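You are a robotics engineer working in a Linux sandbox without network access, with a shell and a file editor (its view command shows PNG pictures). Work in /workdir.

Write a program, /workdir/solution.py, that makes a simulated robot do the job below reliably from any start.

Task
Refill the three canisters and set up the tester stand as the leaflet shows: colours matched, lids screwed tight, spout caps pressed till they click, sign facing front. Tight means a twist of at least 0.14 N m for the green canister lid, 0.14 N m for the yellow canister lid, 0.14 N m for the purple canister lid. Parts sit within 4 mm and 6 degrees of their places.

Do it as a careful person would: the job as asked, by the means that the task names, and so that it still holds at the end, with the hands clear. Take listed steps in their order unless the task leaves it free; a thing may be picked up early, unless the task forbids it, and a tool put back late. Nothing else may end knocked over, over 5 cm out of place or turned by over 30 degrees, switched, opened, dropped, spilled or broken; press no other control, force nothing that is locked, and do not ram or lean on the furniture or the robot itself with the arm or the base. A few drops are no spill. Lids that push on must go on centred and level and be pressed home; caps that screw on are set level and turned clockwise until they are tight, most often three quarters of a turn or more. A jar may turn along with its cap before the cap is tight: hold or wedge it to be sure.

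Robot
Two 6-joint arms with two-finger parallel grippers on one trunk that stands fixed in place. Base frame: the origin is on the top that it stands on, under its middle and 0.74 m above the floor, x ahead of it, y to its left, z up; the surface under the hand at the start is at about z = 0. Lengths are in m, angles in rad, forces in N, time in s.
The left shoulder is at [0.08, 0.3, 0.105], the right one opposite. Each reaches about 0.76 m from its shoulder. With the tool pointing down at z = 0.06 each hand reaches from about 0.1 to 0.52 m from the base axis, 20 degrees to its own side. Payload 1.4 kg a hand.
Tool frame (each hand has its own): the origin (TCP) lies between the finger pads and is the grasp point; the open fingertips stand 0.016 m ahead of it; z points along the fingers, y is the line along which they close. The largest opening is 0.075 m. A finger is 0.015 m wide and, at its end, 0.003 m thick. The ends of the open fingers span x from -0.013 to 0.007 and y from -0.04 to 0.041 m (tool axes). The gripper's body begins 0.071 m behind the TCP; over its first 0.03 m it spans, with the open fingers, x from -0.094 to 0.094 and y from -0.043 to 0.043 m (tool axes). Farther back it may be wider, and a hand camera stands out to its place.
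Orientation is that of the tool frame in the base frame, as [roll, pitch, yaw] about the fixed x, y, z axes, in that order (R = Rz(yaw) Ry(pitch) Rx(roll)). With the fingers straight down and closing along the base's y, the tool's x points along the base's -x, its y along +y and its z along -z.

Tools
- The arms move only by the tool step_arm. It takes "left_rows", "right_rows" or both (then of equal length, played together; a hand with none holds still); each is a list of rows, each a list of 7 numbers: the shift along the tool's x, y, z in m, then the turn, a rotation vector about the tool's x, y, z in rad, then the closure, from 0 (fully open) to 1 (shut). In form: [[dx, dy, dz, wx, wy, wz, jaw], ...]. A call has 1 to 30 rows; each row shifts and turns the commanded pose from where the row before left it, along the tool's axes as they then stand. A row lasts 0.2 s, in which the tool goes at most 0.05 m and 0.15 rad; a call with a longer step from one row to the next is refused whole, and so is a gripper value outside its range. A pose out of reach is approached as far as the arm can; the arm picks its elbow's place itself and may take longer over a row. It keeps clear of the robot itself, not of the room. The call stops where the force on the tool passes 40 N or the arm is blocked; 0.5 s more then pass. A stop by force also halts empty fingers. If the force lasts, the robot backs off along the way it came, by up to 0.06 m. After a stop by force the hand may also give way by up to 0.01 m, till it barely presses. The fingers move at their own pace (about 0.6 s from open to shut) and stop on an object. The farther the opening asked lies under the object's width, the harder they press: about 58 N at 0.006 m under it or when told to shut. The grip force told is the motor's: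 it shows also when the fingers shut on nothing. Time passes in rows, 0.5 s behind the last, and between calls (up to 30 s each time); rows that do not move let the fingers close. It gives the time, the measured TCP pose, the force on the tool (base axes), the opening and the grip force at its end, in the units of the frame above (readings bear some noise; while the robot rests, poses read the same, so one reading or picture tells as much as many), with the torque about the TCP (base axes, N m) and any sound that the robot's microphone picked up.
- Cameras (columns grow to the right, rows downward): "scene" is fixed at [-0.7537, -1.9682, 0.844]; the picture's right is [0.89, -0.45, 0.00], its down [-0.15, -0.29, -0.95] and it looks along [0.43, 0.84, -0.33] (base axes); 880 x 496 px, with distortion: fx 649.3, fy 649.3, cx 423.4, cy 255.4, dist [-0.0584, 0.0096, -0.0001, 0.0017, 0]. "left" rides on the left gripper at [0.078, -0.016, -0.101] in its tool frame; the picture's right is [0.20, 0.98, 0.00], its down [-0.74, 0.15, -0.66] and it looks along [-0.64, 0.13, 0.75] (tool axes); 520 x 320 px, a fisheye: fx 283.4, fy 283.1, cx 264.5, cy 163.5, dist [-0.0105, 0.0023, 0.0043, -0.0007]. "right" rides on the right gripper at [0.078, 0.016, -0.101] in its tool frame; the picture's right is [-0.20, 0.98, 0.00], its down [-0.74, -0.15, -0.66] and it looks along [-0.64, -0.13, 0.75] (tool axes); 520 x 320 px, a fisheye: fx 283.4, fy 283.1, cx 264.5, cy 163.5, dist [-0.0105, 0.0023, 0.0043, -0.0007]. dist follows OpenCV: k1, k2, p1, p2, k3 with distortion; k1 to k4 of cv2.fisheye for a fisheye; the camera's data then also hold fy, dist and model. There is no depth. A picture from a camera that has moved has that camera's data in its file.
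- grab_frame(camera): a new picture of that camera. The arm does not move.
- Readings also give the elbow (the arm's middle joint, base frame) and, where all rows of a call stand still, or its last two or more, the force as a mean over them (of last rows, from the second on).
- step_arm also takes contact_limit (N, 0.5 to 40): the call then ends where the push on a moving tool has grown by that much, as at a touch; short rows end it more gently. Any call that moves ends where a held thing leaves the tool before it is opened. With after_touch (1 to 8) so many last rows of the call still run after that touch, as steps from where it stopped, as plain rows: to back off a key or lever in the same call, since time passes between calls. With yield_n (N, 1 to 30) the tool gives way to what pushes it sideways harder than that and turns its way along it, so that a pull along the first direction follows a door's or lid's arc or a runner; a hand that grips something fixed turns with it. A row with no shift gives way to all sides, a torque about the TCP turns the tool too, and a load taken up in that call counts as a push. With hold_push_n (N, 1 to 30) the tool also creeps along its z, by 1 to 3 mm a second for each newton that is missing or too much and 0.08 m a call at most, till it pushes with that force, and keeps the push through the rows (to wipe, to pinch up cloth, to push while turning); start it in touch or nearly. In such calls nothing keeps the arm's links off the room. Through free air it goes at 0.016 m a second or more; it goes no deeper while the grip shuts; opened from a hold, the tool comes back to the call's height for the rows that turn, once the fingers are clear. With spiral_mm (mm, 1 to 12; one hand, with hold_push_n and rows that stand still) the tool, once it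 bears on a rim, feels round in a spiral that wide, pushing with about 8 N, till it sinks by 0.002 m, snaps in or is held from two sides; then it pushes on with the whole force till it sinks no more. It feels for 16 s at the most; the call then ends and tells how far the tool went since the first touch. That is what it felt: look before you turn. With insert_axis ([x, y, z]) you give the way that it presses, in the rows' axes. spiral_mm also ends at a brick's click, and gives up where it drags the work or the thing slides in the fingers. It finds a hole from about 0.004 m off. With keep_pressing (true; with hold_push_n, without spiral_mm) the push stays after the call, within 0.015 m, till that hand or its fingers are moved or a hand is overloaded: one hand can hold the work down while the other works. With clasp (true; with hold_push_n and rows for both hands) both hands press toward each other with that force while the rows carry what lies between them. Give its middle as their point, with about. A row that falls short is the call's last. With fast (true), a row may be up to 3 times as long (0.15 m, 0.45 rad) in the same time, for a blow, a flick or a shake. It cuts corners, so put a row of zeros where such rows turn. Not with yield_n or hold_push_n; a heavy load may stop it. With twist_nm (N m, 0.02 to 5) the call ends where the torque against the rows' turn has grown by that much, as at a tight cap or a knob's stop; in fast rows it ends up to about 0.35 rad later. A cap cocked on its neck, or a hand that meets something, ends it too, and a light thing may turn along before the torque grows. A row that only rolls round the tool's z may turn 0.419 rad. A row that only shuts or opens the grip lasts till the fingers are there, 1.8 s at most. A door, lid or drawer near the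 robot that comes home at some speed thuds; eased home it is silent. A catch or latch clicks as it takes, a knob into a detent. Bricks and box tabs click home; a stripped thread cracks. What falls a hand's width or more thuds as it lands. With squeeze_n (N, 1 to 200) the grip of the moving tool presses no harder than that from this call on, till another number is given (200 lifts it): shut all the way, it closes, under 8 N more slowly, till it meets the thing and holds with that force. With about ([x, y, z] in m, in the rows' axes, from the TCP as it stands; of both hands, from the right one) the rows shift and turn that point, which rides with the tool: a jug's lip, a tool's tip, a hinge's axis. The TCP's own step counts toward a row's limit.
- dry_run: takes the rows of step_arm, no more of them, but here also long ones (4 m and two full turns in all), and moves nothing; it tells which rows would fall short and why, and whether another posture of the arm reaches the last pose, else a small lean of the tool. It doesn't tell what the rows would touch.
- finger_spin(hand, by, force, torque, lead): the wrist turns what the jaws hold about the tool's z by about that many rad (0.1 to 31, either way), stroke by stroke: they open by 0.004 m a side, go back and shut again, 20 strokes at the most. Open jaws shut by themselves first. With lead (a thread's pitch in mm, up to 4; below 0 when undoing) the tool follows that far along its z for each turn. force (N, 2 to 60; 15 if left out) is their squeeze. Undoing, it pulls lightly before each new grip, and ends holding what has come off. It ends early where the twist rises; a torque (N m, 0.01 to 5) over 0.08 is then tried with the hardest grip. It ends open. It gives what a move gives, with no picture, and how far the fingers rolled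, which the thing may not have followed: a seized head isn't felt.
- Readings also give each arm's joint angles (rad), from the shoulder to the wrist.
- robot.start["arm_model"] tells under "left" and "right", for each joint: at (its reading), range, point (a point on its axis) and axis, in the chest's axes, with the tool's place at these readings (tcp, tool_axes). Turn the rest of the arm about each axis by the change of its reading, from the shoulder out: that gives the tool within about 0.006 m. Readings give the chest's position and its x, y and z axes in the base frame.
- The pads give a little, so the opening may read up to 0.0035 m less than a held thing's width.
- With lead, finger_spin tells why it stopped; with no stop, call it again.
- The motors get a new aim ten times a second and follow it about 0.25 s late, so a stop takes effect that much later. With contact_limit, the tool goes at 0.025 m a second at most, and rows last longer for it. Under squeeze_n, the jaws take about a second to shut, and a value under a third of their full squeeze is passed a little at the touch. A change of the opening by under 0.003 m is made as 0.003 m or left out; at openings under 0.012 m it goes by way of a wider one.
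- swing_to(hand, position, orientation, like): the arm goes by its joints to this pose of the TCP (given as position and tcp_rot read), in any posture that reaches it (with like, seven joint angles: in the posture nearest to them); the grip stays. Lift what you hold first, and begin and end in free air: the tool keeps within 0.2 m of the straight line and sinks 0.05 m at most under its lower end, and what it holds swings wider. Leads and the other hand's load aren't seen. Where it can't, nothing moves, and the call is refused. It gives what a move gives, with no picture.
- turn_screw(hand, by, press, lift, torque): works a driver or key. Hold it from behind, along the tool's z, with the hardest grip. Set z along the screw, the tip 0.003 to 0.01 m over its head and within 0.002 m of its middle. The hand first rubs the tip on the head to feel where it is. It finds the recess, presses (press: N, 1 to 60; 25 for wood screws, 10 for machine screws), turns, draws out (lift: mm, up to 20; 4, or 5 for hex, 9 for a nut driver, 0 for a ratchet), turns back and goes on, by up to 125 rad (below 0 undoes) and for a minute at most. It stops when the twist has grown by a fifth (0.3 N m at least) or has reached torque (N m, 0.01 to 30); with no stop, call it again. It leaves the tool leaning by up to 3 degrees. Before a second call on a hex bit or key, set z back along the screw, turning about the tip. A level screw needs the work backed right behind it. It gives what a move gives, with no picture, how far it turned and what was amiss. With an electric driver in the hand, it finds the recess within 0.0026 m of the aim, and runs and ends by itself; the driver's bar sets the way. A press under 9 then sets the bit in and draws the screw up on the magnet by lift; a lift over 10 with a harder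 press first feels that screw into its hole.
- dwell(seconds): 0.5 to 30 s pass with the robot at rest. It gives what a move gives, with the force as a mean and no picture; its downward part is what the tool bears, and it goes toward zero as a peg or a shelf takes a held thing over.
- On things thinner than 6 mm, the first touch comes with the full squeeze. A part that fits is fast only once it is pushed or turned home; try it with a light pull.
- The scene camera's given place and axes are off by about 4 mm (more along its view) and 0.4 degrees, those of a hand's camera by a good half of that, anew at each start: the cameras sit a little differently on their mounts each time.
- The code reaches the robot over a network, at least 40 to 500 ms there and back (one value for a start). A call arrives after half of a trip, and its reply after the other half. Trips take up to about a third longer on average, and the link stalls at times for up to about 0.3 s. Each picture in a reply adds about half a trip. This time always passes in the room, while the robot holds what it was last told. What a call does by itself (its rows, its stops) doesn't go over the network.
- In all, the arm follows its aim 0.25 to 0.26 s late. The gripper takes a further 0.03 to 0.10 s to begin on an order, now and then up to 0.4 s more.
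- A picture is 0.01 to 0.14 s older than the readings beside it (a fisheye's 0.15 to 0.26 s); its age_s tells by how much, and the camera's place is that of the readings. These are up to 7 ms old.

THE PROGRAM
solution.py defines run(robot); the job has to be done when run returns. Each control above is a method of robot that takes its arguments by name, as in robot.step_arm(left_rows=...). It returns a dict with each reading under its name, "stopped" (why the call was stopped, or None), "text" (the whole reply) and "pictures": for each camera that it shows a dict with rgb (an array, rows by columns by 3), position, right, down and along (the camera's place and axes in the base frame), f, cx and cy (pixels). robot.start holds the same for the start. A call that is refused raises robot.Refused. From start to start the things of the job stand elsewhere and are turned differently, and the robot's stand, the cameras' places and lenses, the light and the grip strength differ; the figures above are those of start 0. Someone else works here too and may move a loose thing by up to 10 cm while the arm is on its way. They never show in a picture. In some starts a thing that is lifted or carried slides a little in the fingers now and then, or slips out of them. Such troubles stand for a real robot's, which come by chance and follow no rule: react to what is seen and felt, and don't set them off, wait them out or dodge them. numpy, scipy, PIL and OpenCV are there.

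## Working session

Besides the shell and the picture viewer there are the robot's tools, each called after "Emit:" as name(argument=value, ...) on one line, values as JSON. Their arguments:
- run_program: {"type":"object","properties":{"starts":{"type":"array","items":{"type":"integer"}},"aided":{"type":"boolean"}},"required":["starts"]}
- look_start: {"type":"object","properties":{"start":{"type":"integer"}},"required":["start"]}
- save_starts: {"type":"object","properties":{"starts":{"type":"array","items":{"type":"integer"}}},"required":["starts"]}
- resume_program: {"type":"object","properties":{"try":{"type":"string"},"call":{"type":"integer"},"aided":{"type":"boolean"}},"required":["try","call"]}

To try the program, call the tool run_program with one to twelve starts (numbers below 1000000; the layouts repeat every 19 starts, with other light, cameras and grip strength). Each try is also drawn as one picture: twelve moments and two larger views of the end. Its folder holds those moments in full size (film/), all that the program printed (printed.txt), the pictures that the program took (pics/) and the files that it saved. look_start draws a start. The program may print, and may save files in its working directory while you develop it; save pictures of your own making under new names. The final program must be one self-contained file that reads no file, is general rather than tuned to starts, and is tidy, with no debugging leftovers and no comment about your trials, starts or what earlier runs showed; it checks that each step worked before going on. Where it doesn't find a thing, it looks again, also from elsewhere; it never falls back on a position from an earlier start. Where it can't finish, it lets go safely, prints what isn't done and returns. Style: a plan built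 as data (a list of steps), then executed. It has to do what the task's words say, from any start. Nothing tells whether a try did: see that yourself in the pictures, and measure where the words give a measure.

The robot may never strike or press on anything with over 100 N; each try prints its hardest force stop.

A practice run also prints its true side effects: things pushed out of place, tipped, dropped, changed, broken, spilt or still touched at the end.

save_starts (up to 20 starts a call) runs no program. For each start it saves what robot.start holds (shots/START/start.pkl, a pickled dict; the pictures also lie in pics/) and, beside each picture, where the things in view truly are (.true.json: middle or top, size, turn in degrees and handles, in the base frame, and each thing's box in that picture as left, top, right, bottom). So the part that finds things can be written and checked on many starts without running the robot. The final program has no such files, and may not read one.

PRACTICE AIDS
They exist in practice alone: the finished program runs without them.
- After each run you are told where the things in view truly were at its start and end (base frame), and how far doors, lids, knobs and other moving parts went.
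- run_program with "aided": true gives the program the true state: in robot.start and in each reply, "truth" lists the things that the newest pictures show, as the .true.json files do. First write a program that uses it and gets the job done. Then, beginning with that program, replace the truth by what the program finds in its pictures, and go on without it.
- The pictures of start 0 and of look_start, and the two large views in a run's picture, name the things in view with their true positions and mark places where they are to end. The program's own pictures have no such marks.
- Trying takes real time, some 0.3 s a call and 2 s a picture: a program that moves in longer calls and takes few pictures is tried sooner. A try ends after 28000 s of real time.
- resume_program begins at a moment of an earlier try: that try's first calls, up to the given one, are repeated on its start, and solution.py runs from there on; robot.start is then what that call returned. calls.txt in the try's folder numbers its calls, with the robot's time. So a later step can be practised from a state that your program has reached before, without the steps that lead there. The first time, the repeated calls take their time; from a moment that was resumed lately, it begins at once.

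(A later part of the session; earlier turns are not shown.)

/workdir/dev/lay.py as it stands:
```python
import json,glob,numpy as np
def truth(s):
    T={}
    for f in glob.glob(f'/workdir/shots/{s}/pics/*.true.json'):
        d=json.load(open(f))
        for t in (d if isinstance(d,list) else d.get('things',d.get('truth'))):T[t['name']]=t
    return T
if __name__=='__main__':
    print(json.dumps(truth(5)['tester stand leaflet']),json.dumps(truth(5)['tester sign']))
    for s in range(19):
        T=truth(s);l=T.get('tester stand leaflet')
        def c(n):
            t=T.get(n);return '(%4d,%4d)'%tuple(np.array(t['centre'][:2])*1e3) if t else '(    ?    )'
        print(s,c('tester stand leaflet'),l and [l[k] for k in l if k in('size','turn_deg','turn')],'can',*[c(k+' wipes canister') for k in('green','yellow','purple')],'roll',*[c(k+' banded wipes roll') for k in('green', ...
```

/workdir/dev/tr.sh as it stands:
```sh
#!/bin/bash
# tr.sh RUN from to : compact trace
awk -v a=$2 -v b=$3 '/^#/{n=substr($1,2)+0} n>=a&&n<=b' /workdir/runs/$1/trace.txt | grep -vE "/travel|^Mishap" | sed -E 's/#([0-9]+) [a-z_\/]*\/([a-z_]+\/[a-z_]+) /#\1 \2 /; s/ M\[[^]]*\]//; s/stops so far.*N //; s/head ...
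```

```bash
cd /workdir/dev && ./tr.sh 054_start72 196 228 190; ./tr.sh 054_start77 222 245 160
```

```text
#197 look l d1.5/0.11 [ sta glid ylid plid rsig] seat[ 3.2 2.1 25.2] tilt[-0.4 0.6] held[-1.6 0.2 6.7] true[0.338, 0.077, 0.136] tilt1
#198 steer/move 1 l p[327.7 70.1 132.5] F[-0. 0. 1.] g60.9/16.7 
#199 steer/move 1 l p[326.6 69.6 128.2] F[ 1. -0. 1.] g60.9/16.3 
#200 look l d0.3/0.10 [ sta glid ylid plid rsig] seat[-1.8 -0.3 14. ] tilt[0.4 0.1] held[-1.7 0.2 6.7] true[0.333, 0.074, 0.125] tilt1
#201 steer/move 1 l p[327.4 69.7 127.2] F[0. 0. 1.] g60.9/16.6 
#202 insert/move 1 {'contact_limit': 10} l p[327.4 68.8 119.8] F[ 2. -0. 7.] g60.9/16.7 
#203 look l d0.7/0.10 [ sta glid ylid plid rsig] seat[-0.7 -1.8 6.1] tilt[-0.4 0.2] held[-1.6 0.2 6.6] true[0.334, 0.073, 0.117] tilt3
#204 insert/press 1 l p[327.4 70.4 115.9] F[ 0. -0. 7.] g61.2/17.7 
#205 look l d1.4/0.23 [ sta ylid plid rsig] seat[-1.3 -1.  2.4] tilt[-0.2 0. ] held[-1.6 0.2 6.6] true[0.334, 0.073, 0.114] tilt9
#206 let_go/set_gap 1 l p[327.1 72.7 102.3] F[2. 0. 2.] g74.8/0.1 
#207 rise/move 2 l p[325.5 75. 138.3] F[ 2. -2. 1.] g74.8/0.0 
#208 look l d1.8/0.26 [ sta ylid plid rsig] seat[-1.3 -1.  2.4] tilt[-0.2 0. ] true[0.339, 0.082, 0.111] tilt22
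   REFIT green lid True
#210 look l d1.5/0.73 [ sta ylid plid ycan gcap rsig glid] seat[3. 2.9 1. ] tilt[10.2 18.5] true[0.339, 0.082, 0.111] tilt22
== screw ['green lid'] after call 210 t=308
#212 look l d2.0/0.63 [ sta glid ylid plid ycan] seat[1.9 3.4 1.9] tilt[10.5 18.8] true[0.339, 0.082, 0.111] tilt22
#213 approach/move 2 l p[330.2 72.9 119.2] F[ 4. -2. 2.] g74.8/0.0 
#214 steer/move 1 l p[327.9 75. 116. ] F[ 3. -2. 2.] g74.8/0.0 
#215 look l d0.3/0.12 [ sta glid ylid ycan] seat[1.8 3.4 2.2] tilt[10.5 18.8] true[0.339, 0.082, 0.111] tilt22
#216 screw/press 7 l p[330.4 72.3 114.9] F[ 0. -0. 0.] g74.8/0.0 
#217 look l d1.3/0.18 [ sta glid ylid plid rsig] seat[1.8 3.3 2.2] tilt[10.5 18.8] true[0.339, 0.082, 0.111] tilt22
#218 steer/move 1 l p[330.6 73.6 115.2] F[ 0. -1. -0.] g74.8/0.1 
#219 steer/move 1 l p[329.9 73.2 116.6] F[ 2. -1. 0.] g74.8/0.2 
#220 grip/set_gap 1 {'squeeze_n': 58} l p[329.4 72.6 117.6] F[ 1. -0. -0.] g60.5/56.4 
#221 screw/press 1 l p[329.8 73.3 115.6] F[-1. 1. 8.] g60.5/57.1 
#222 screw/press 3 l p[330.3 72.6 115.3] F[ 0. -0. 9.] g60.5/57.2 
#223 screw/press 4 l p[329.2 71.7 115.6] F[-2. 1. 9.] g60.5/57.3 
#224 screw/press 4 l p[328.8 72. 115.5] F[ 0. -1. 8.] g60.5/57.3 
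#225 screw/press 4 l p[327.6 72. 115.8] F[-2. 1. 7.] g60.5/57.0 
#226 screw/press 4 l p[327.4 73. 115.9] F[ 0. -0. 10.] g60.5/57.4 
#227 screw/press 4 l p[327.7 74.7 115.5] F[ 1. -2. 10.] g60.5/57.3 
#228 screw/press 4 l p[327.4 75.8 115. ] F[-2. -1. 9.] g60.5/56.7 
#222 attempt/recover 1 r p[131.9 155.1 20.4] F[1. 3. 0.] g74.9/0.1 
#223 rise/move 2 r p[131.4 154.5 74.2] F[-0. -4. -2.] g75.0/0.1 
#225 look r d1.5/0.33 [ sta glid ylid plid] true[0.123, 0.156, 0.012] tilt0
#226 approach/move 2 r p[125.2 155.1 26.1] F[1. 3. 1.] g75.0/0.0 
#227 steer/move 1 r p[128.4 154.3 20.7] F[0. 1. 1.] g75.0/0.1 
#228 steer/move 1 r p[128.5 154.1 19.5] F[0. 2. 4.] g74.9/0.1 
#229 look r d0.4/0.11 [ sta glid ylid plid] true[0.123, 0.156, 0.012] tilt0
#230 grip/set_gap 1 {'squeeze_n': 20} r p[128.2 155.4 18.8] F[1. 1. 1.] g60.7/16.0 
#231 rise/move 2 r p[127.5 154.1 54.8] F[-0. 2. -0.] g60.7/15.8 
#232 look r d0.4/0.13 [ sta glid ylid plid gcan] held[-0.5 -0.2 8.5] true[0.123, 0.154, 0.047] tilt1
#234 look r d0.7/0.06 [ sta glid plid ycan] seat[-1.1 -0.2 17.2] tilt[1.2 0.6] held[-0.6 -0.2 8.6] true[0.335, -0.074, 0.125] tilt1
#235 steer/move 1 r p[340.8 -74.4 130.4] F[4. 3. 2.] g60.7/16.0 
#236 steer/move 1 r p[341.1 -75.2 130.7] F[2. 1. 1.] g60.7/16.3 
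#237 look r d0.4/0.15 [ sta glid plid ycan] seat[-0.5 -0.5 14.9] tilt[ 0.2 -0.2] held[-0.8 -0.3 8.8] true[0.335, -0.075, 0.124] tilt1
#238 steer/move 1 r p[341.1 -75.1 129.2] F[1. 1. 0.] g60.7/15.9 
#239 steer/move 1 r p[341.3 -74.9 128.1] F[1. 1. 1.] g60.7/16.4 
#240 insert/move 1 {'contact_limit': 10} r p[340.4 -75.6 114.7] F[1. 1. 3.] g60.7/16.0 
#241 look r d1.0/0.18 [ sta glid ylid plid ycan] seat[ 0.4 -1.1 -0.2] tilt[-0.1 0.1] held[-0.8 -0.3 8.8] true[0.336, -0.076, 0.109] tilt0
#242 let_go/set_gap 1 r p[341.3 -76.2 115.4] F[2. 1. 1.] g74.7/0.1 
#243 rise/move 2 r p[341. -76.6 163.3] F[-4. -4. -3.] g74.7/0.0 
#244 look r d0.4/0.10 [ sta glid plid ycan] seat[ 0.3 -1.1 -0.2] tilt[-0.2 0.2] true[0.336, -0.076, 0.109] tilt0
== screw ['green lid'] after call 244 t=370
```

```bash
cd /workdir/dev && cat t15.py | head -40; cat tplan.py | head -50; cat rs.py
```

```text
from dbg import *
import glob,sys
j=pickle.load(open(sorted(glob.glob(f'/workdir/runs/{sys.argv[1]}/ck*.pkl'))[int(sys.argv[2]) if len(sys.argv)>2 else -1],'rb'))[0];W=j.world;upgrade(W);P=S.Planner(W);p=W.sign
print(p.pose.round(3),W.stand.position)
names=['bench','wall','ahead','pole','own']+[q.name for q in W.known() if q is not p for _ in q.shape.solids]
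def info(a,t,h,gap,load=None):
    q=[a.solve(S.shifted(t,S.UP*x),-1) for x in (0,h)]
    if any(x is None for x in q): return 'noIK'
    sl=np.min([np.minimum(x-a.limits[:,0],a.limits[:,1]-x) for x in q],0)
    if sl.min()<-.25: return 'far'
    r=P.clearances(a,q,gap,ignore=[p,*W.arms])
    return f"slack{sl.min():.2f}@{sl.argmin()} "+str({n:round(float(v),3) for n,v in zip(names,r) if v<.004})
for lean in S.LEANS:
  for a in W.arms:
    for k,t in enumerate(S.grips_on(p,p.pose,lean)):
        x=info(a,t,S.hover_over(p),.04);y=info(a,p.seat.release()@S.inverse(p.pose)@t,.06,.017)
        if not {x,y}&{'noIK','far'}: print(round(np.degrees(lean)),a.side,k,x,'>>',y)
from dbg import *
import lay,sys
SY={1:-.17,2:-.17,10:-.17,0:-.07,3:-.07,12:-.07,13:-.07,17:-.07,15:-.02,6:.08,16:.08,18:.13,7:.33}
def make(s):
    st=pickle.load(open(f'../shots/{s}/start.pkl','rb'));J=S.Job(FakeRobot(st));W=J.world;T=lay.truth(s);sy=SY.get(s,.03)
    W.stand.place=S.pose([.336,sy,0]);G=S.GRID
    lf=T.get('tester stand leaflet',{'centre':[.59,sy]})['centre']
    W.votes[:]=1;W.votes[(G[...,1]>sy+.6)|((G[...,0]>lf[0]-.097)&(abs(G[...,1]-lf[1])<.21))]=-1
    for p in W.parts[1:]:
        t=T.get(tname(p))
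        if t is None:t={'centre':[.19,sy,0],'yaw':-90} if p.kind=='sign' else {'centre':[.16,sy-.42,0]}
        p.place=S.pose([*t['centre'][:2],.005 if p.kind=='sign' else 0],S.turn(S.UP*np.radians(t['yaw']+90)) if p.kind=='sign' else np.eye(3))
    W.block.place=S.shifted(W.sign.place,-S.UP*.005)
    return J
def setq(J,a,q): J.link.reading[a.side+'_joint angles']=list(np.insert(q,2,0))
def hl(t): return '%4d/%3d'%(np.degrees(np.arctan2(t[0,1],t[1,1])*-1),np.degrees(np.arcsin(-t[2,0])))
if __name__=='__main__':
  for s in map(int,sys.argv[1:]):
    J=make(s);W=J.world;P=J.planner;print('layout',s);t0=time.time()
    for kind in('canister','roll','lid','cap','sign'):
      out=[]
      for c in (S.COLOURS if kind!='sign' else [None]):
        p=W.part(kind,c)
        try:
          while p.support is None:
            for a in J.arms:setq(J,a,S.TUCKED+[-.1,0,0,0,0,0])
            r,seat=P.first_leg(p);a=r.arm;held=S.inverse(r.tool)@p.pose
            l=P.to_leave(a,p,held,seat);q=a.solve(S.shifted(r.tool,S.UP*r.hover));n1=len(P.route(a,q));setq(J,a,q)
            p.place,p.holder,a.load=held,a,p
            q=a.solve(S.shifted(l.tool,S.UP*l.hover));n2=len(P.route(a,q))
            p.place,p.holder,a.load,p.support=seat.pose(),None,None,seat.support
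            out.append(f"{a.side[0]} {hl(r.tool)}>{hl(l.tool)[:4]} c{r.cost:.1f} {n1}/{n2}"+(' RELAY' if not seat.support else ''))
        except S.Trouble as e:
          out.append('FAIL '+str(e));seat=p.seat;p.place,p.holder,a.load,p.support=seat.pose(),None,None,seat.support
      print('  ',kind[:4],' | '.join(out))
    print('   t',round(time.time()-t0,1))
"""replay snapshots: rs.py RUN n n n"""
from dbg import *
import sys,glob
def mkpic(data,arm,W): return S.Picture(data,arm,W.arms)
def snap(run,n):
    d=sorted(glob.glob(f'/workdir/runs/{run}*'))[0];W,arm,data,T=pickle.load(open(f'{d}/snap/{int(n):04d}.pkl','rb'))
    upgrade(W)
    return W,arm,mkpic(data,arm,W),T
def verbose():
    tf=S.World.try_fit
    def try_fit(self,arm,pic,part):
        f=tf(self,arm,pic,part)
        if f:print('   ',part.name,part.position.round(3),round(f.share,2),f.count,(f.twist*[1e3,1e3,1e3,57,57,57]).round(1))
        return f
    S.World.try_fit=try_fit
if __name__=='__main__':
    ims=[];verbose()
    for n in sys.argv[2:]:
        W,arm,pic,T=snap(sys.argv[1],n);print(n);seen=W.observe(arm,pic);print([p.name for p in seen]);ims.append(draw(W,arm,pic,seen,1.5 if len(sys.argv)>3 else 3))
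    sheet(ims,'../pics/a.png',min(2,len(ims)),1,sys.argv[2:])
```

```bash
cd /workdir; ls; wc -l dev/src/*; cat solution.py; cat dev/src/5_job.py
```

```text
dev
pics
runs
shots
solution.py
start0
  297 dev/src/1_head.py
  230 dev/src/2_arm.py
  424 dev/src/3_vision.py
  247 dev/src/4_plan.py
  376 dev/src/5_job.py
 1574 total
import sys;sys.path.insert(0,'/workdir/dev')
from harness import *
run=guard(full)
# ---------------------------------------------------------------- the skills

# Postures to look from, but for the first joint: to the robot's middle, straight ahead, outwards and round the arm's foot.
INWARD, AHEAD = [-0.3, 1.45, 1.4, 1.2, 1.9], [-0.1, 1.55, 1.45, 1.57, 0]
OUTWARD, NEAR = [-0.3, 1.45, 1.4, 1.95, -1.9], [-0.6, 1.7, 1.45, 1.95, 1.3]
SURVEY = [np.r_[heading, rest] for rest, headings in ((INWARD, (0.55, 0, -0.8)), (NEAR, (-1.0, 0.2)), (AHEAD, (0.6, 0, -0.6)),
                                                      (OUTWARD, (-0.4, 0.8))) for heading in headings]
SEARCH = [np.r_[heading, rest] for rest in (AHEAD, INWARD, OUTWARD, NEAR) for heading in np.arange(-1.2, 1.3, 0.4)]
CLEAR_SIGHT = np.array([0, -0.3, 0.95])
TRIES, ATTEMPTS = 4, 7
HARDEST_GRIP = 58
STROKE_PRESSES = (10, 35, 35, 35, 35, 35, 35)
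TIGHT_TWIST, SCREWED_DOWN = 0.22, 0.004
CAP_PRESSES = (4, 14, 22, 28, 33)
# The way of the sign's leading corner: across the slot, along it, over its floor, and how far the sign is tipped and rolled.
OVER_RAIL = (0.0028, -0.006, 0.014, 0.2, 0.12)
DRAG = [(0.0028, -0.006, 0.006, 0.2, 0.12), (-0.013, -0.05, -0.003, 0.2, 0.12), (0, -0.035, 0.002, 0.2, 0)]
RUN_HOME = [DRAG[-1], (0, 0.018, 0.002, 0.2, 0), (0, 0.012, 0, 0.09, 0)]
LOWER = [RUN_HOME[-1], (0, 0.002, 0, 0, 0)]
LIGHT, FIRM = 2.5, 7
SKEW, UPRIGHT = 0.06, 0.045


class Job:
    def __init__(self, robot):
        self.link = Link(robot)
        self.arms = [Arm(self.link, side) for side in ("left", "right")]
        self.world = World(self.arms)
        self.planner = Planner(self.world)
        self.upset = False

    def photograph(self, arm):
        return Picture(self.link.call("grab_frame", camera=arm.side)["pictures"][arm.side], arm, self.arms)

    def look(self, arm):
        return self.world.observe(arm, self.photograph(arm))

    def park(self, arm):
        goal = TUCKED + [-0.1, 0, 0, 0, 0, 0]
        if length(arm.joints - goal) > 0.2:
            arm.travel(self.planner.route(arm, goal))

    def go(self, arm, joints):
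        """Bring an arm to a posture, with the other one parked if it is anywhere near."""
        other = next(each for each in self.arms if each is not arm)
        if abs(other.tool[1, 3] - arm.true_tool(joints)[1, 3]) < 0.4:
            self.park(other)
        arm.travel(self.planner.route(arm, joints))

    def gets_to(self, arm, joints):
        """Go to a posture if there is a route to it. Returns whether there was."""
        try:
            self.go(arm, joints)
        except NoRoute:
            return False
        return True

    def view_from(self, arm, joints):
        """Look from a posture. Returns whether there was room for that."""
        roomy = self.planner.clearances(arm, [joints], arm.gap, ignore=self.arms).min() > 0.015
        if not (roomy and self.gets_to(arm, joints)):
            return False
        self.look(arm)
        return True

    def survey(self):
        for arm in self.arms:
            arm.travel(joint_path([arm.joints, arm.joints - [0, 0.25, 0, 0, 0, 0]])[1:])
        for arm in self.arms:
            views = SURVEY
            for _ in range(2):
                views = [view for view in views if not self.view_from(arm, view)]
            self.park(arm)
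        for part in self.world.parts:
            self.find(part)

    def find(self, part):
        """Unless it is known where the part is, look from view after view, first towards where it was lost."""
        def remoteness(view):
            sight = apply(inverse(view[0].true_tool(view[1]) @ view[0].mount), part.lost_at * [1, 1, 0])
            return length(sight / length(sight) - CLEAR_SIGHT) + length(sight)

        views = list(itertools.product(self.arms, SEARCH))
        while part.place is None:
            if not views:
                raise Trouble(f"the {part.name} is nowhere to be seen")
            views.sort(key=remoteness)
            self.view_from(*views.pop(0))

    def approach(self, part, reach):
        """Bring the open fingers round the part, looking on the way down."""
        arm, planned = reach.arm, part.position
        relative = inverse(part.frame) @ reach.tool
        arm.jaw = 1 - reach.gap / OPEN_GAP
        self.go(arm, reach.posture)
        for above in (reach.hover, 0):
            if part not in self.look(arm) and above:
                self.world.forget(part)
            if part.place is None or length(part.position - planned) > 0.02:
                raise Trouble(f"the {part.name} is not where it was")
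            tool = part.frame @ relative
            if above:
                arm.move([shifted(tool, UP * above * 0.6), shifted(tool, UP * 0.003)])
            arm.steer(tool, 0.0025)
            if (arm.tool - tool)[2, 3] > 0.01:
                raise Trouble(f"the fingers do not get down beside the {part.name}")

    def grip(self, arm, part, squeeze):
        arm.set_gap(0, squeeze_n=squeeze)
        if not arm.grips(part):
            raise Trouble(f"the fingers missed the {part.name}")

    def take(self, part, reach):
        arm, grip = reach.arm, GRIPS[part.kind]
        self.planner.tried.append(reach.tool)
        self.approach(part, reach)
        self.grip(arm, part, grip.squeeze)
        part.taken_from, held = part.frame, inverse(arm.tool) @ part.pose
        middle = apply(held, UP * grip.height)
        square = np.cross(held[:3, 2], held[:3, 2] * [1, 0, 1])
        self.world.put(part, shifted(turned(held, square, middle), -middle * [0, 1, 0]), IN_HAND, holder=arm)
        arm.load, self.link.snapped = part, False
        arm.rise(reach.hover)
        self.check_load(arm)

    def check_load(self, arm):
        """See that the part is still in the fingers, and where."""
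        if not arm.grips(arm.load):
            raise Trouble(f"the {arm.load.name} has slipped")
        picture = self.photograph(arm)
        if arm.load not in self.world.observe(arm, picture):
            self.world.refit_load(arm, picture)

    def insert(self, arm, part, seat, yaw):
        """Line the held part up over the seat's mouth by sight and lower it till it touches."""
        def tool(height):
            return seat.pose(height) @ yaw @ inverse(part.place)

        for _ in range(TRIES):
            for above in (0.007, 0.004):
                self.check_load(arm)
                arm.steer(tool(seat.mouth + above), 0.001, above - 0.0015)
            arm.move([tool(seat.released - 0.003)], contact_limit=10)
            self.look(arm)
            if not seat.has_taken(part):
                arm.press([tool(seat.released)], FIRM)
                self.look(arm)
            if seat.has_taken(part):
                return
            arm.press([tool(seat.entry)], 0)
            self.world.doubt(part, IN_HAND)
        raise Trouble(f"the {part.name} does not go into its place")

    def square_up(self, arm, sign, seat):
        """Press the sign askew on the rail's top, which tells how it sits in the fingers."""
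        def tool(above):
            return seat.pose(seat.mouth + above) @ pose(axes=turn(UP * SKEW)) @ inverse(sign.place)

        arm.press([tool(0.02)], 0)
        self.check_load(arm)
        arm.steer(tool(0.012), 0.0015)
        arm.move([tool(-0.005)])
        for force in (FIRM, LIGHT):
            arm.press([tool(0)], force)
        rest = inverse(seat.pose()) @ sign.pose
        rest = turned(rest, turn_vector(rest[:3, :3]) * [-1, 0, 0], apply(rest, UP * GRIPS["sign"].height))
        rest[2, 3] = seat.mouth
        sign.place = inverse(arm.tool) @ seat.pose() @ rest
        arm.press([tool(0.01)], 0)

    def slot_in(self, arm, sign, seat):
        """Drag one corner of the sign till it drops into the slot, run it to the slot's end and lower the other."""
        end = np.sign(arm.tool[1, 0])
        corner = np.array([0, end * SIGN_END, 0])

        def tool(across, along, height, tip, roll):
            tipped = turned(np.eye(4), [-end * tip, -roll, 0], corner)
            return seat.pose() @ pose([across, end * along, height]) @ tipped @ inverse(sign.place)

        def follow(way, force):
            arm.press([tool(*row) for leg in zip(way, way[1:]) for row in np.linspace(*leg, 7)], force)

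        def is_in(point):
            x, _, z = apply(inverse(seat.pose()) @ sign.pose, point)
            return abs(x) < 0.0045 and z < 0.007

        for _ in range(TRIES):
            self.square_up(arm, sign, seat)
            arm.press([shifted(tool(*OVER_RAIL), UP * 0.012)], 0)
            for above in (0.005, 0):
                self.look(arm)
                arm.steer(shifted(tool(*OVER_RAIL), UP * above), 0.0012)
            arm.move([shifted(tool(*DRAG[0]), -UP * 0.003)])
            follow(DRAG, LIGHT)
            if is_in(corner):
                follow(RUN_HOME, LIGHT)
                follow(LOWER, FIRM)
                arm.press([tool(0, 0, 0, 0, 0)], LIGHT)
                self.look(arm)
                if is_in(corner) and is_in(-corner) and seat.height(sign) < 0.005:
                    return
            arm.press([shifted(arm.tool, UP * 0.02)], 0)
        raise Trouble("the sign does not go into its slot")

    def let_go(self, arm, part, seat):
        """Open the fingers, rise, and see that the part has stayed."""
        if part.kind == "sign" and seat.support:
            self.world.put(part, seat.pose(), IN_SLOT, support=seat.support)
        else:
            self.world.put(part, seat.pose() if seat.released else part.pose, SET_DOWN, support=seat.support)
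        arm.load = None
        arm.set_gap(GRIPS[part.kind].leaving)
        arm.rise(hover_over(part))
        if part not in self.look(arm) and not part.hidden:
            self.world.forget(part)
        elif not seat.has_taken(part):
            part.support = None

    def put_down(self, part, seats):
        """Leave the held part at the first of these seats that its arm reaches, or else on the bench."""
        arm = part.holder
        for seat in seats + self.planner.free_spots(part) + [bench_seat(part.taken_from)]:
            reach = self.planner.to_leave(arm, part, part.place, seat, strict=False)
            if reach.tool is not None and self.gets_to(arm, reach.posture):
                if part.kind == "sign" and seat.support:
                    self.slot_in(arm, part, seat)
                else:
                    self.insert(arm, part, seat, inverse(seat.release()) @ reach.tool @ part.place)
                return self.let_go(arm, part, seat)
        raise Trouble(f"there is nowhere to put the {part.name}")

    def place(self, part):
        """Bring a part to its seat, by way of the bench if one grip will not do."""
        self.find(self.world.stand)
        for _ in range(2 * TRIES):
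            self.find(part)
            if part.support:
                return
            seat = part.seat
            if not part.holder:
                reach, seat = self.planner.first_leg(part)
                self.take(part, reach)
            self.put_down(part, [seat])
        raise Trouble(f"the {part.name} does not get to its place")

    def screw(self, lid):
        """Turn the lid stroke by stroke. Pressing on it keeps the canister from turning along."""
        self.place(lid)
        arm, tools, entry = self.planner.stroke(lid)
        relative = [pose(-lid.position) @ tool for tool in tools]

        def around(indices):
            return [pose(lid.position) @ relative[i] for i in indices]

        self.approach(lid, Reach(0, arm, tools[entry], hover_over(lid), OPEN_GAP))
        at, last = entry, len(tools) - 1
        for force in STROKE_PRESSES:
            arm.press(around(range(at, -1, -1)), 0)
            self.look(arm)
            arm.steer(*around([0]), 0.002)
            self.grip(arm, lid, HARDEST_GRIP)
            arm.press(around([0]), force)
            twists = []
            for at in range(2 - last % 2, last + 1, 2):
                arm.press(around([at - 1, at]), force)
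                twists.append(arm.read("wrist_torque")[2])
            arm.press(around([last]), 0)
            arm.set_gap(OPEN_GAP)
            self.world.doubt(lid, SET_DOWN)
            self.look(arm)
            if np.mean(twists[-4:]) > TIGHT_TWIST:
                arm.press(around(range(last, entry - 1, -1)), 0)
                arm.rise(hover_over(lid))
                if lid not in self.look(arm) or lid.seat.height(lid) > -SCREWED_DOWN:
                    raise Trouble(f"the {lid.name} is hard to turn but not down")
                return
        raise Trouble(f"the {lid.name} does not get tight")

    def press(self, cap):
        """Unless the cap has snapped in already, press on it with the shut fingertips till it does."""
        self.place(cap)
        lid = cap.support
        if self.link.snapped:
            return
        cap.place = cap.seat.release()
        reach = self.planner.to_touch(cap, lambda lean: presses_on(cap, lean), 0.02, 0)
        arm, relative = reach.arm, pose(-lid.position) @ reach.tool
        arm.jaw = 1.0
        self.go(arm, reach.posture)
        for above in (0.008, 0.005):
            self.look(arm)
            arm.steer(pose(lid.position + UP * above) @ relative, 0.0015)
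        tool = pose(lid.position) @ relative
        for force in CAP_PRESSES:
            if not self.link.snapped:
                arm.press([tool], force)
        arm.press([tool, shifted(tool, UP * reach.hover)], 0)
        if not self.link.snapped:
            if not self.world.is_capped(arm, self.photograph(arm), lid):
                self.world.forget(cap)
            raise Trouble(f"the {cap.name} does not click")

    def straighten(self, sign):
        """The slot leaves the sign some play: pinch it upright if it has tipped."""
        seat, grip = sign.seat, GRIPS["sign"]
        for _ in range(TRIES):
            self.place(sign)
            if lean_of(inverse(seat.pose()) @ sign.pose) < UPRIGHT:
                return
            reach = self.planner.to_touch(sign, lambda lean: grips_on(sign, seat.pose(), lean), hover_over(sign), grip.leaving)
            self.approach(sign, reach)
            self.grip(reach.arm, sign, grip.squeeze)
            self.let_go(reach.arm, sign, seat)
        raise Trouble("the sign does not stay upright")

    def recover(self):
        """After a mishap, give up what is no longer held and raise the hands."""
        self.link.call("dwell", seconds=0.5)
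        for arm in self.arms:
            if arm.load and not arm.grips(arm.load):
                self.world.forget(arm.load)
                arm.load = None
            if not arm.load and arm.jaw == 1:
                arm.set_gap(OPEN_GAP)
            if arm.tool[2, 3] < 0.17 or arm.joints[2] < LEAST_BEND:
                arm.play([arm.told])
                arm.rise(0.06)
        self.upset = False

    def free_hands(self):
        """Set down whatever is still held."""
        for arm in self.arms:
            if arm.load:
                self.put_down(arm.load, [])

    def stand_back(self):
        for arm in self.arms:
            self.park(arm)

    def attempt(self, action, *arguments):
        """Carry out an action, trying again after each mishap. Returns whether it worked."""
        for _ in range(ATTEMPTS):
            try:
                if self.upset:
                    self.recover()
                action(self, *arguments)
                return True
            except Trouble as trouble:
                self.upset = True
                print(f"Mishap: {trouble}")
        return False

    def execute(self, plan):
        """Work through the steps. Once one fails, the later ones of its colour are left out."""
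        given_up = set()
        for action, kind, colour in plan:
            part = self.world.part(kind, colour)
            if colour in given_up or not self.attempt(action, part):
                print(f"Not done: {action.__name__} the {part.name}")
                given_up.add(colour)
                self.attempt(Job.free_hands)
        self.attempt(Job.stand_back)


# ---------------------------------------------------------------- the job, in the leaflet's order

PLAN = ([(Job.place, kind, colour) for kind in ("canister", "roll") for colour in COLOURS]
        + [(action, "lid", colour) for colour in COLOURS for action in (Job.place, Job.screw)]
        + [(action, "cap", colour) for colour in COLOURS for action in (Job.place, Job.press)]
        + [(action, "sign", "red") for action in (Job.place, Job.straighten)])


def run(robot):
    job = Job(robot)
    job.attempt(Job.survey)
    job.execute(PLAN)
```

```bash
cd /workdir; cat dev/src/4_plan.py
```

```text
# ---------------------------------------------------------------- where the arms can go

# How a part is held: the pads' height over its base, the gaps to come and to leave with, the
# squeeze, and what it costs to lean the hand.
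Grip = namedtuple("Grip", "height coming leaving squeeze lean_cost")
GRIPS = {"canister": Grip(0.075, 0.075, 0.067, 18, 1.5), "roll": Grip(0.075, 0.072, 0.058, 14, 1.5),
         "lid": Grip(0.0095, 0.075, 0.075, 20, 4), "cap": Grip(0.0105, 0.055, 0.047, 14, 4),
         "sign": Grip(0.043, 0.04, 0.017, 40, 20)}
LEANS = np.radians([0, 10, -10, 20, -20, 30, -30, 38])
TUCKED = np.array([0, -0.45, 1.35, 1.1, np.pi / 2, 0])
POLE = Tube(0, 0, 0.05, 0, 0.8)
NO_WAY, EASY, REGRIP_COST = 1000.0, 6.0, 2.0


class Reach(namedtuple("Reach", "cost arm tool hover gap")):
    """A way to take or leave a part: the tool's pose there, how far above that it hovers first, and the gap."""

    @property
    def posture(self):
        return self.arm.solve(shifted(self.tool, UP * self.hover), -0.1)


def bench_seat(place):
    return Seat(None, place, 0.03, 0.018, 0)


def hover_over(part):
    """How far above its grip the hand passes over a part."""
    return part.shape.height + 0.035 - GRIPS[part.kind].height


def grips_on(part, place, lean, lower=0.0):
    """Tool poses with this lean that hold the part when it is at this place, so much nearer its base than usual."""
    point = apply(place, UP * (GRIPS[part.kind].height - lower))
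    headings = HEADINGS
    if part.kind == "sign" or lean_of(place) > 1:
        x, y, _ = place[:3, 1 if part.kind == "sign" else 2]
        headings = np.arctan2(y, x) + np.array([0, np.pi])
    return [pose(point, tool_axes(heading, lean)) @ pose(-PAD) for heading in headings]


def presses_on(part, lean):
    """Tool poses with this lean that set the lowest edge of the shut fingertips on the middle of the part's top."""
    top, edge = apply(part.pose, UP * part.shape.height), np.array([0.007 * np.sign(lean), 0, FINGER[0][0]])
    return [pose(top, tool_axes(heading, lean)) @ pose(-edge) for heading in HEADINGS]


class Planner:
    """Chooses grips and routes that keep clear of all that is known."""

    def __init__(self, world):
        self.world = world
        self.tried = []

    def room(self, balls):
        """The distances from the bench, the left wall, the leaflet's side of the bench and the pole."""
        bare = self.world.votes > 0
        ys = GRID[0, :, 1]
        wall = max(ys[bare.sum(0) > 15].max(initial=0) - 0.03, 0.42)
        depth = bare[GRID[:, 0, 0] >= LEAFLET_X].sum(0)
        front = LEAFLET_X + CELL * np.maximum(minimum_filter1d(depth, 5) - 1.5, 0)
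        x, y, z, radius = balls.T
        ahead = np.minimum(np.interp(y, ys, front) + LEAFLET_SLOPE * z, 0.73) - x
        ahead = np.where(x < 0.7, np.maximum(ahead, z - 0.28), ahead)
        return [(distance - radius).min() for distance in (z, wall - y, ahead, distance_to(POLE, balls[:, :3]))]

    def clearances(self, arm, postures, gap, load=None, ignore=()):
        """How near the arm comes to each thing in these postures. `load` is a part and its place in the hand."""
        hand = arm.hand_balls(gap)
        if load:
            points = apply(load[1], np.vstack([surface_points(solid) for solid in load[0].shape.solids]))
            hand = np.vstack([hand, np.c_[points, np.zeros(len(points))]])
        balls, own = [], []
        for joints in postures:
            near, far = arm.link_balls(joints)
            moved = np.c_[apply(arm.true_tool(joints), hand[:, :3]), hand[:, 3]]
            own.append(gap_between(moved, near))
            balls += [moved, far, near[2:]]
        balls = np.vstack(balls)
        result = self.room(balls) + [min(own)]
        for part in self.world.known():
            if part not in ignore and not part.holder:
                local = apply(inverse(part.pose), balls[:, :3])
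                result += [(distance_to(solid, local) - balls[:, 3]).min() for solid in part.shape.solids]
        for other in self.world.arms:
            if other is not arm and other not in ignore:
                result.append(gap_between(balls, other.body_balls()) - 0.015)
        return np.array(result)

    def route(self, arm, goal):
        """Joint waypoints to the goal by way of raised postures, short and with room to spare."""
        start, load = arm.joints, arm.load and (arm.load, arm.load.place)
        at_ends = self.clearances(arm, [start, goal], arm.gap, load)
        ways = [(joint_path([start, *corners, goal]), corners) for corners in itertools.product(raised(arm, start), raised(arm, goal))]
        best_cost, best = NO_WAY, None
        for path, corners in sorted(ways, key=lambda way: len(way[0])):
            cost = 0.02 * len(path)
            if cost < best_cost:
                cost += crowding(self.clearances(arm, joint_path(corners), arm.gap, load), 0.03)
            if cost < best_cost:
                room = self.clearances(arm, path, arm.gap, load)
                room = room[room < at_ends - 0.003 - 0.1 * np.abs(at_ends)]
                cost += 3 * crowding(room, 0.025)
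                if cost < best_cost and room.min(initial=1) > 0.005:
                    best_cost, best = cost, path[1:]
        if best is None:
            raise NoRoute(f"no clear route for the {arm.side} arm")
        return best

    def best_reach(self, arm, tools, hover, gap, load=None, ignore=(), strict=True):
        """The tool pose, of these, that is easiest on the joints, has most room and is unlike those tried before."""
        options, ignore = [], [*ignore, *self.world.arms]
        for tool in tools:
            postures = [arm.solve(shifted(tool, UP * share * hover), 0.07 * strict) for share in (0, 1)]
            if postures[0] is not None and postures[1] is not None:
                repeats = sum(length((tool - old)[:3] * [1, 1, 1, 20]) < 0.7 for old in self.tried)
                options.append((max(arm.strain(joints) for joints in postures) + repeats, postures, tool))
        best = Reach(NO_WAY, arm, None, hover, gap)
        for strain, (low, high), tool in sorted(options, key=lambda option: option[0]):
            if strain >= best.cost:
                break
            room = np.minimum(self.clearances(arm, [low, (low + high) / 2], gap, ignore=ignore),
                              self.clearances(arm, [high], gap, load, ignore))
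            cost = strain + 3 * crowding(room[1:], 0.02)
            if room.min() > (0 if strict else -0.004) and cost < best.cost:
                best = best._replace(cost=cost, tool=tool)
        return best

    def to_leave(self, arm, part, held, seat, strict=True):
        """How to bring a part that is held so to its seat."""
        yaws = [0] if part.kind == "sign" else HEADINGS
        tools = [seat.release() @ pose(axes=turn(UP * yaw)) @ inverse(held) for yaw in yaws]
        ignore = [part, seat.support] if part.kind == "cap" else [part]
        return self.best_reach(arm, tools, seat.entry - seat.released, GRIPS[part.kind].leaving, (part, held), ignore, strict)

    def to_touch(self, part, tools_for, hover, gap):
        """Either arm's way to one of the poses that `tools_for` gives, with the least lean that will do."""
        for lean in LEANS:
            reaches = [self.best_reach(arm, tools_for(lean), hover, gap, ignore=[part]) for arm in self.world.arms]
            best = min(reaches, key=lambda reach: reach.cost)
            if best.tool is not None:
                return best
        raise Trouble(f"no room to get at the {part.name}")

    def transfer(self, part, place, seat, lower=0.0):
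        """The cheapest way for one arm to take the part at that place, counting the way to leave it."""
        grip, best = GRIPS[part.kind], Reach(NO_WAY, None, None, 0, 0)
        gap = grip.leaving if lean_of(place) > 1 else grip.coming
        for lean, arm in itertools.product(LEANS, self.world.arms):
            tools = grips_on(part, place, lean, lower)
            for alike in [tools] if len(tools) > 2 else [[tool] for tool in tools]:
                cost = abs(lean) * grip.lean_cost
                if cost < best.cost:
                    take = self.best_reach(arm, alike, hover_over(part), gap, ignore=[part])
                    if cost + take.cost < best.cost:
                        cost += take.cost + self.to_leave(arm, part, inverse(take.tool) @ place, seat).cost
                        best = min(best, take._replace(cost=cost), key=lambda reach: reach.cost)
        return best

    def free_spots(self, part):
        """Seats on bare bench between the arms, the roomiest first."""
        room = cv2.distanceTransform(binary_closing(self.world.votes > 0).astype(np.uint8), cv2.DIST_L2, 5) * CELL
        for other in self.world.known():
            if other is not part:
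                local = apply(inverse(other.pose), GRID + UP * 0.01)
                room = np.min([room] + [distance_to(solid, local) for solid in other.shape.solids], axis=0)
        merit = np.minimum(room, 0.1) - np.linalg.norm((GRID - [0.28, 0, 0]) * [0.15, 0.25, 0], axis=2) - (room < 0.045)
        spots = []
        while len(spots) < 60 and merit.max() > -0.5:
            spot = GRID[np.unravel_index(merit.argmax(), merit.shape)]
            merit[np.linalg.norm(GRID - spot, axis=2) < 0.045] = -1
            spots.append(bench_seat(pose(spot)))
        return spots

    def legs(self, part):
        """Ways to move the part on, each as cost, grip and goal: to its seat, or upright if it has fallen,
        and then to free spots where a hand can take a better grip."""
        spots = self.free_spots(part)
        goals, stops = [part.seat], [(spot, 0) for spot in spots if part.kind != "sign"]
        if part.fallen:
            goals = spots
            stops = [(bench_seat(part.lying(spot.place[:3, 3], heading)), lower)
                     for spot, heading, lower in itertools.product(spots[:8], HEADINGS[::3], (0.03, 0, 0.055))]
        for goal in goals:
            reach = self.transfer(part, part.pose, goal)
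            yield reach.cost, reach, goal
        for stop, lower in stops:
            reach = self.transfer(part, part.pose, stop, lower)
            if reach.cost < NO_WAY:
                onward = min(self.transfer(part, stop.pose(), goal).cost for goal in goals[::8])
                yield max(reach.cost, onward) + REGRIP_COST, reach, stop

    def first_leg(self, part):
        """How to take the part, and where to: the first way that is easy, or else the cheapest."""
        best = (NO_WAY,)
        for leg in self.legs(part):
            best = min(best, leg, key=lambda each: each[0])
            if best[0] < EASY:
                break
        if best[0] >= NO_WAY:
            raise Trouble(f"no way to bring the {part.name} to its place")
        return best[1:]

    def stroke(self, lid):
        """The arm and the tool poses that turn the lid farthest clockwise in one grip, and at which of them to come down."""
        options = []
        ignore = [part for part in self.world.parts if part.colour == lid.colour and part.kind != "cap"] + self.world.arms
        for lean, arm in itertools.product(LEANS[[0, 1, 3]], self.world.arms):
            run, entries = [], []
            for tool in 2 * grips_on(lid, pose(lid.position), lean)[::-1]:
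                joints = arm.solve(tool, 0.06)
                if joints is None or self.clearances(arm, [joints], OPEN_GAP, ignore=ignore).min() < 0.004:
                    run, entries = [], []
                    continue
                if arm.solve(shifted(tool, UP * hover_over(lid)), 0.04) is not None:
                    entries = entries + [len(run)]
                run = run + [tool]
                if entries and len(run) > 6:
                    options.append((len(run) - 15 * lean, arm, run, entries[0]))
        if not options:
            raise Trouble(f"no room to turn the {lid.name}")
        return max(options, key=lambda option: option[0])[1:]


def crowding(clearances, wanted):
    return (np.clip(1 - clearances / wanted, 0, None) ** 2).sum()


def gap_between(first, second):
    return (cdist(first[:, :3], second[:, :3]) - first[:, 3:] - second[:, 3]).min()


def raised(arm, joints):
    """This posture, and others with the hand straight above it or the arm tucked up."""
    above = [arm.solve(shifted(arm.true_tool(joints), UP * rise)) for rise in (0.04, 0.08, 0.13)]
    tucked = [joints + share * (TUCKED - joints) * [0, 1, 1, 1, 1, 0] for share in (0, 0.2, 0.45, 1)]
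    return tucked + [posture for posture in above if posture is not None]


def joint_path(corners):
    path = [corners[0]]
    for corner in corners[1:]:
        count = int(np.ceil(length((corner - path[-1]) * [1.3, 1.3, 1.2, 0.8, 0.7, 0.7]) / 0.1))
        path += list(np.linspace(path[-1], corner, count + 1)[1:])
    return path
```

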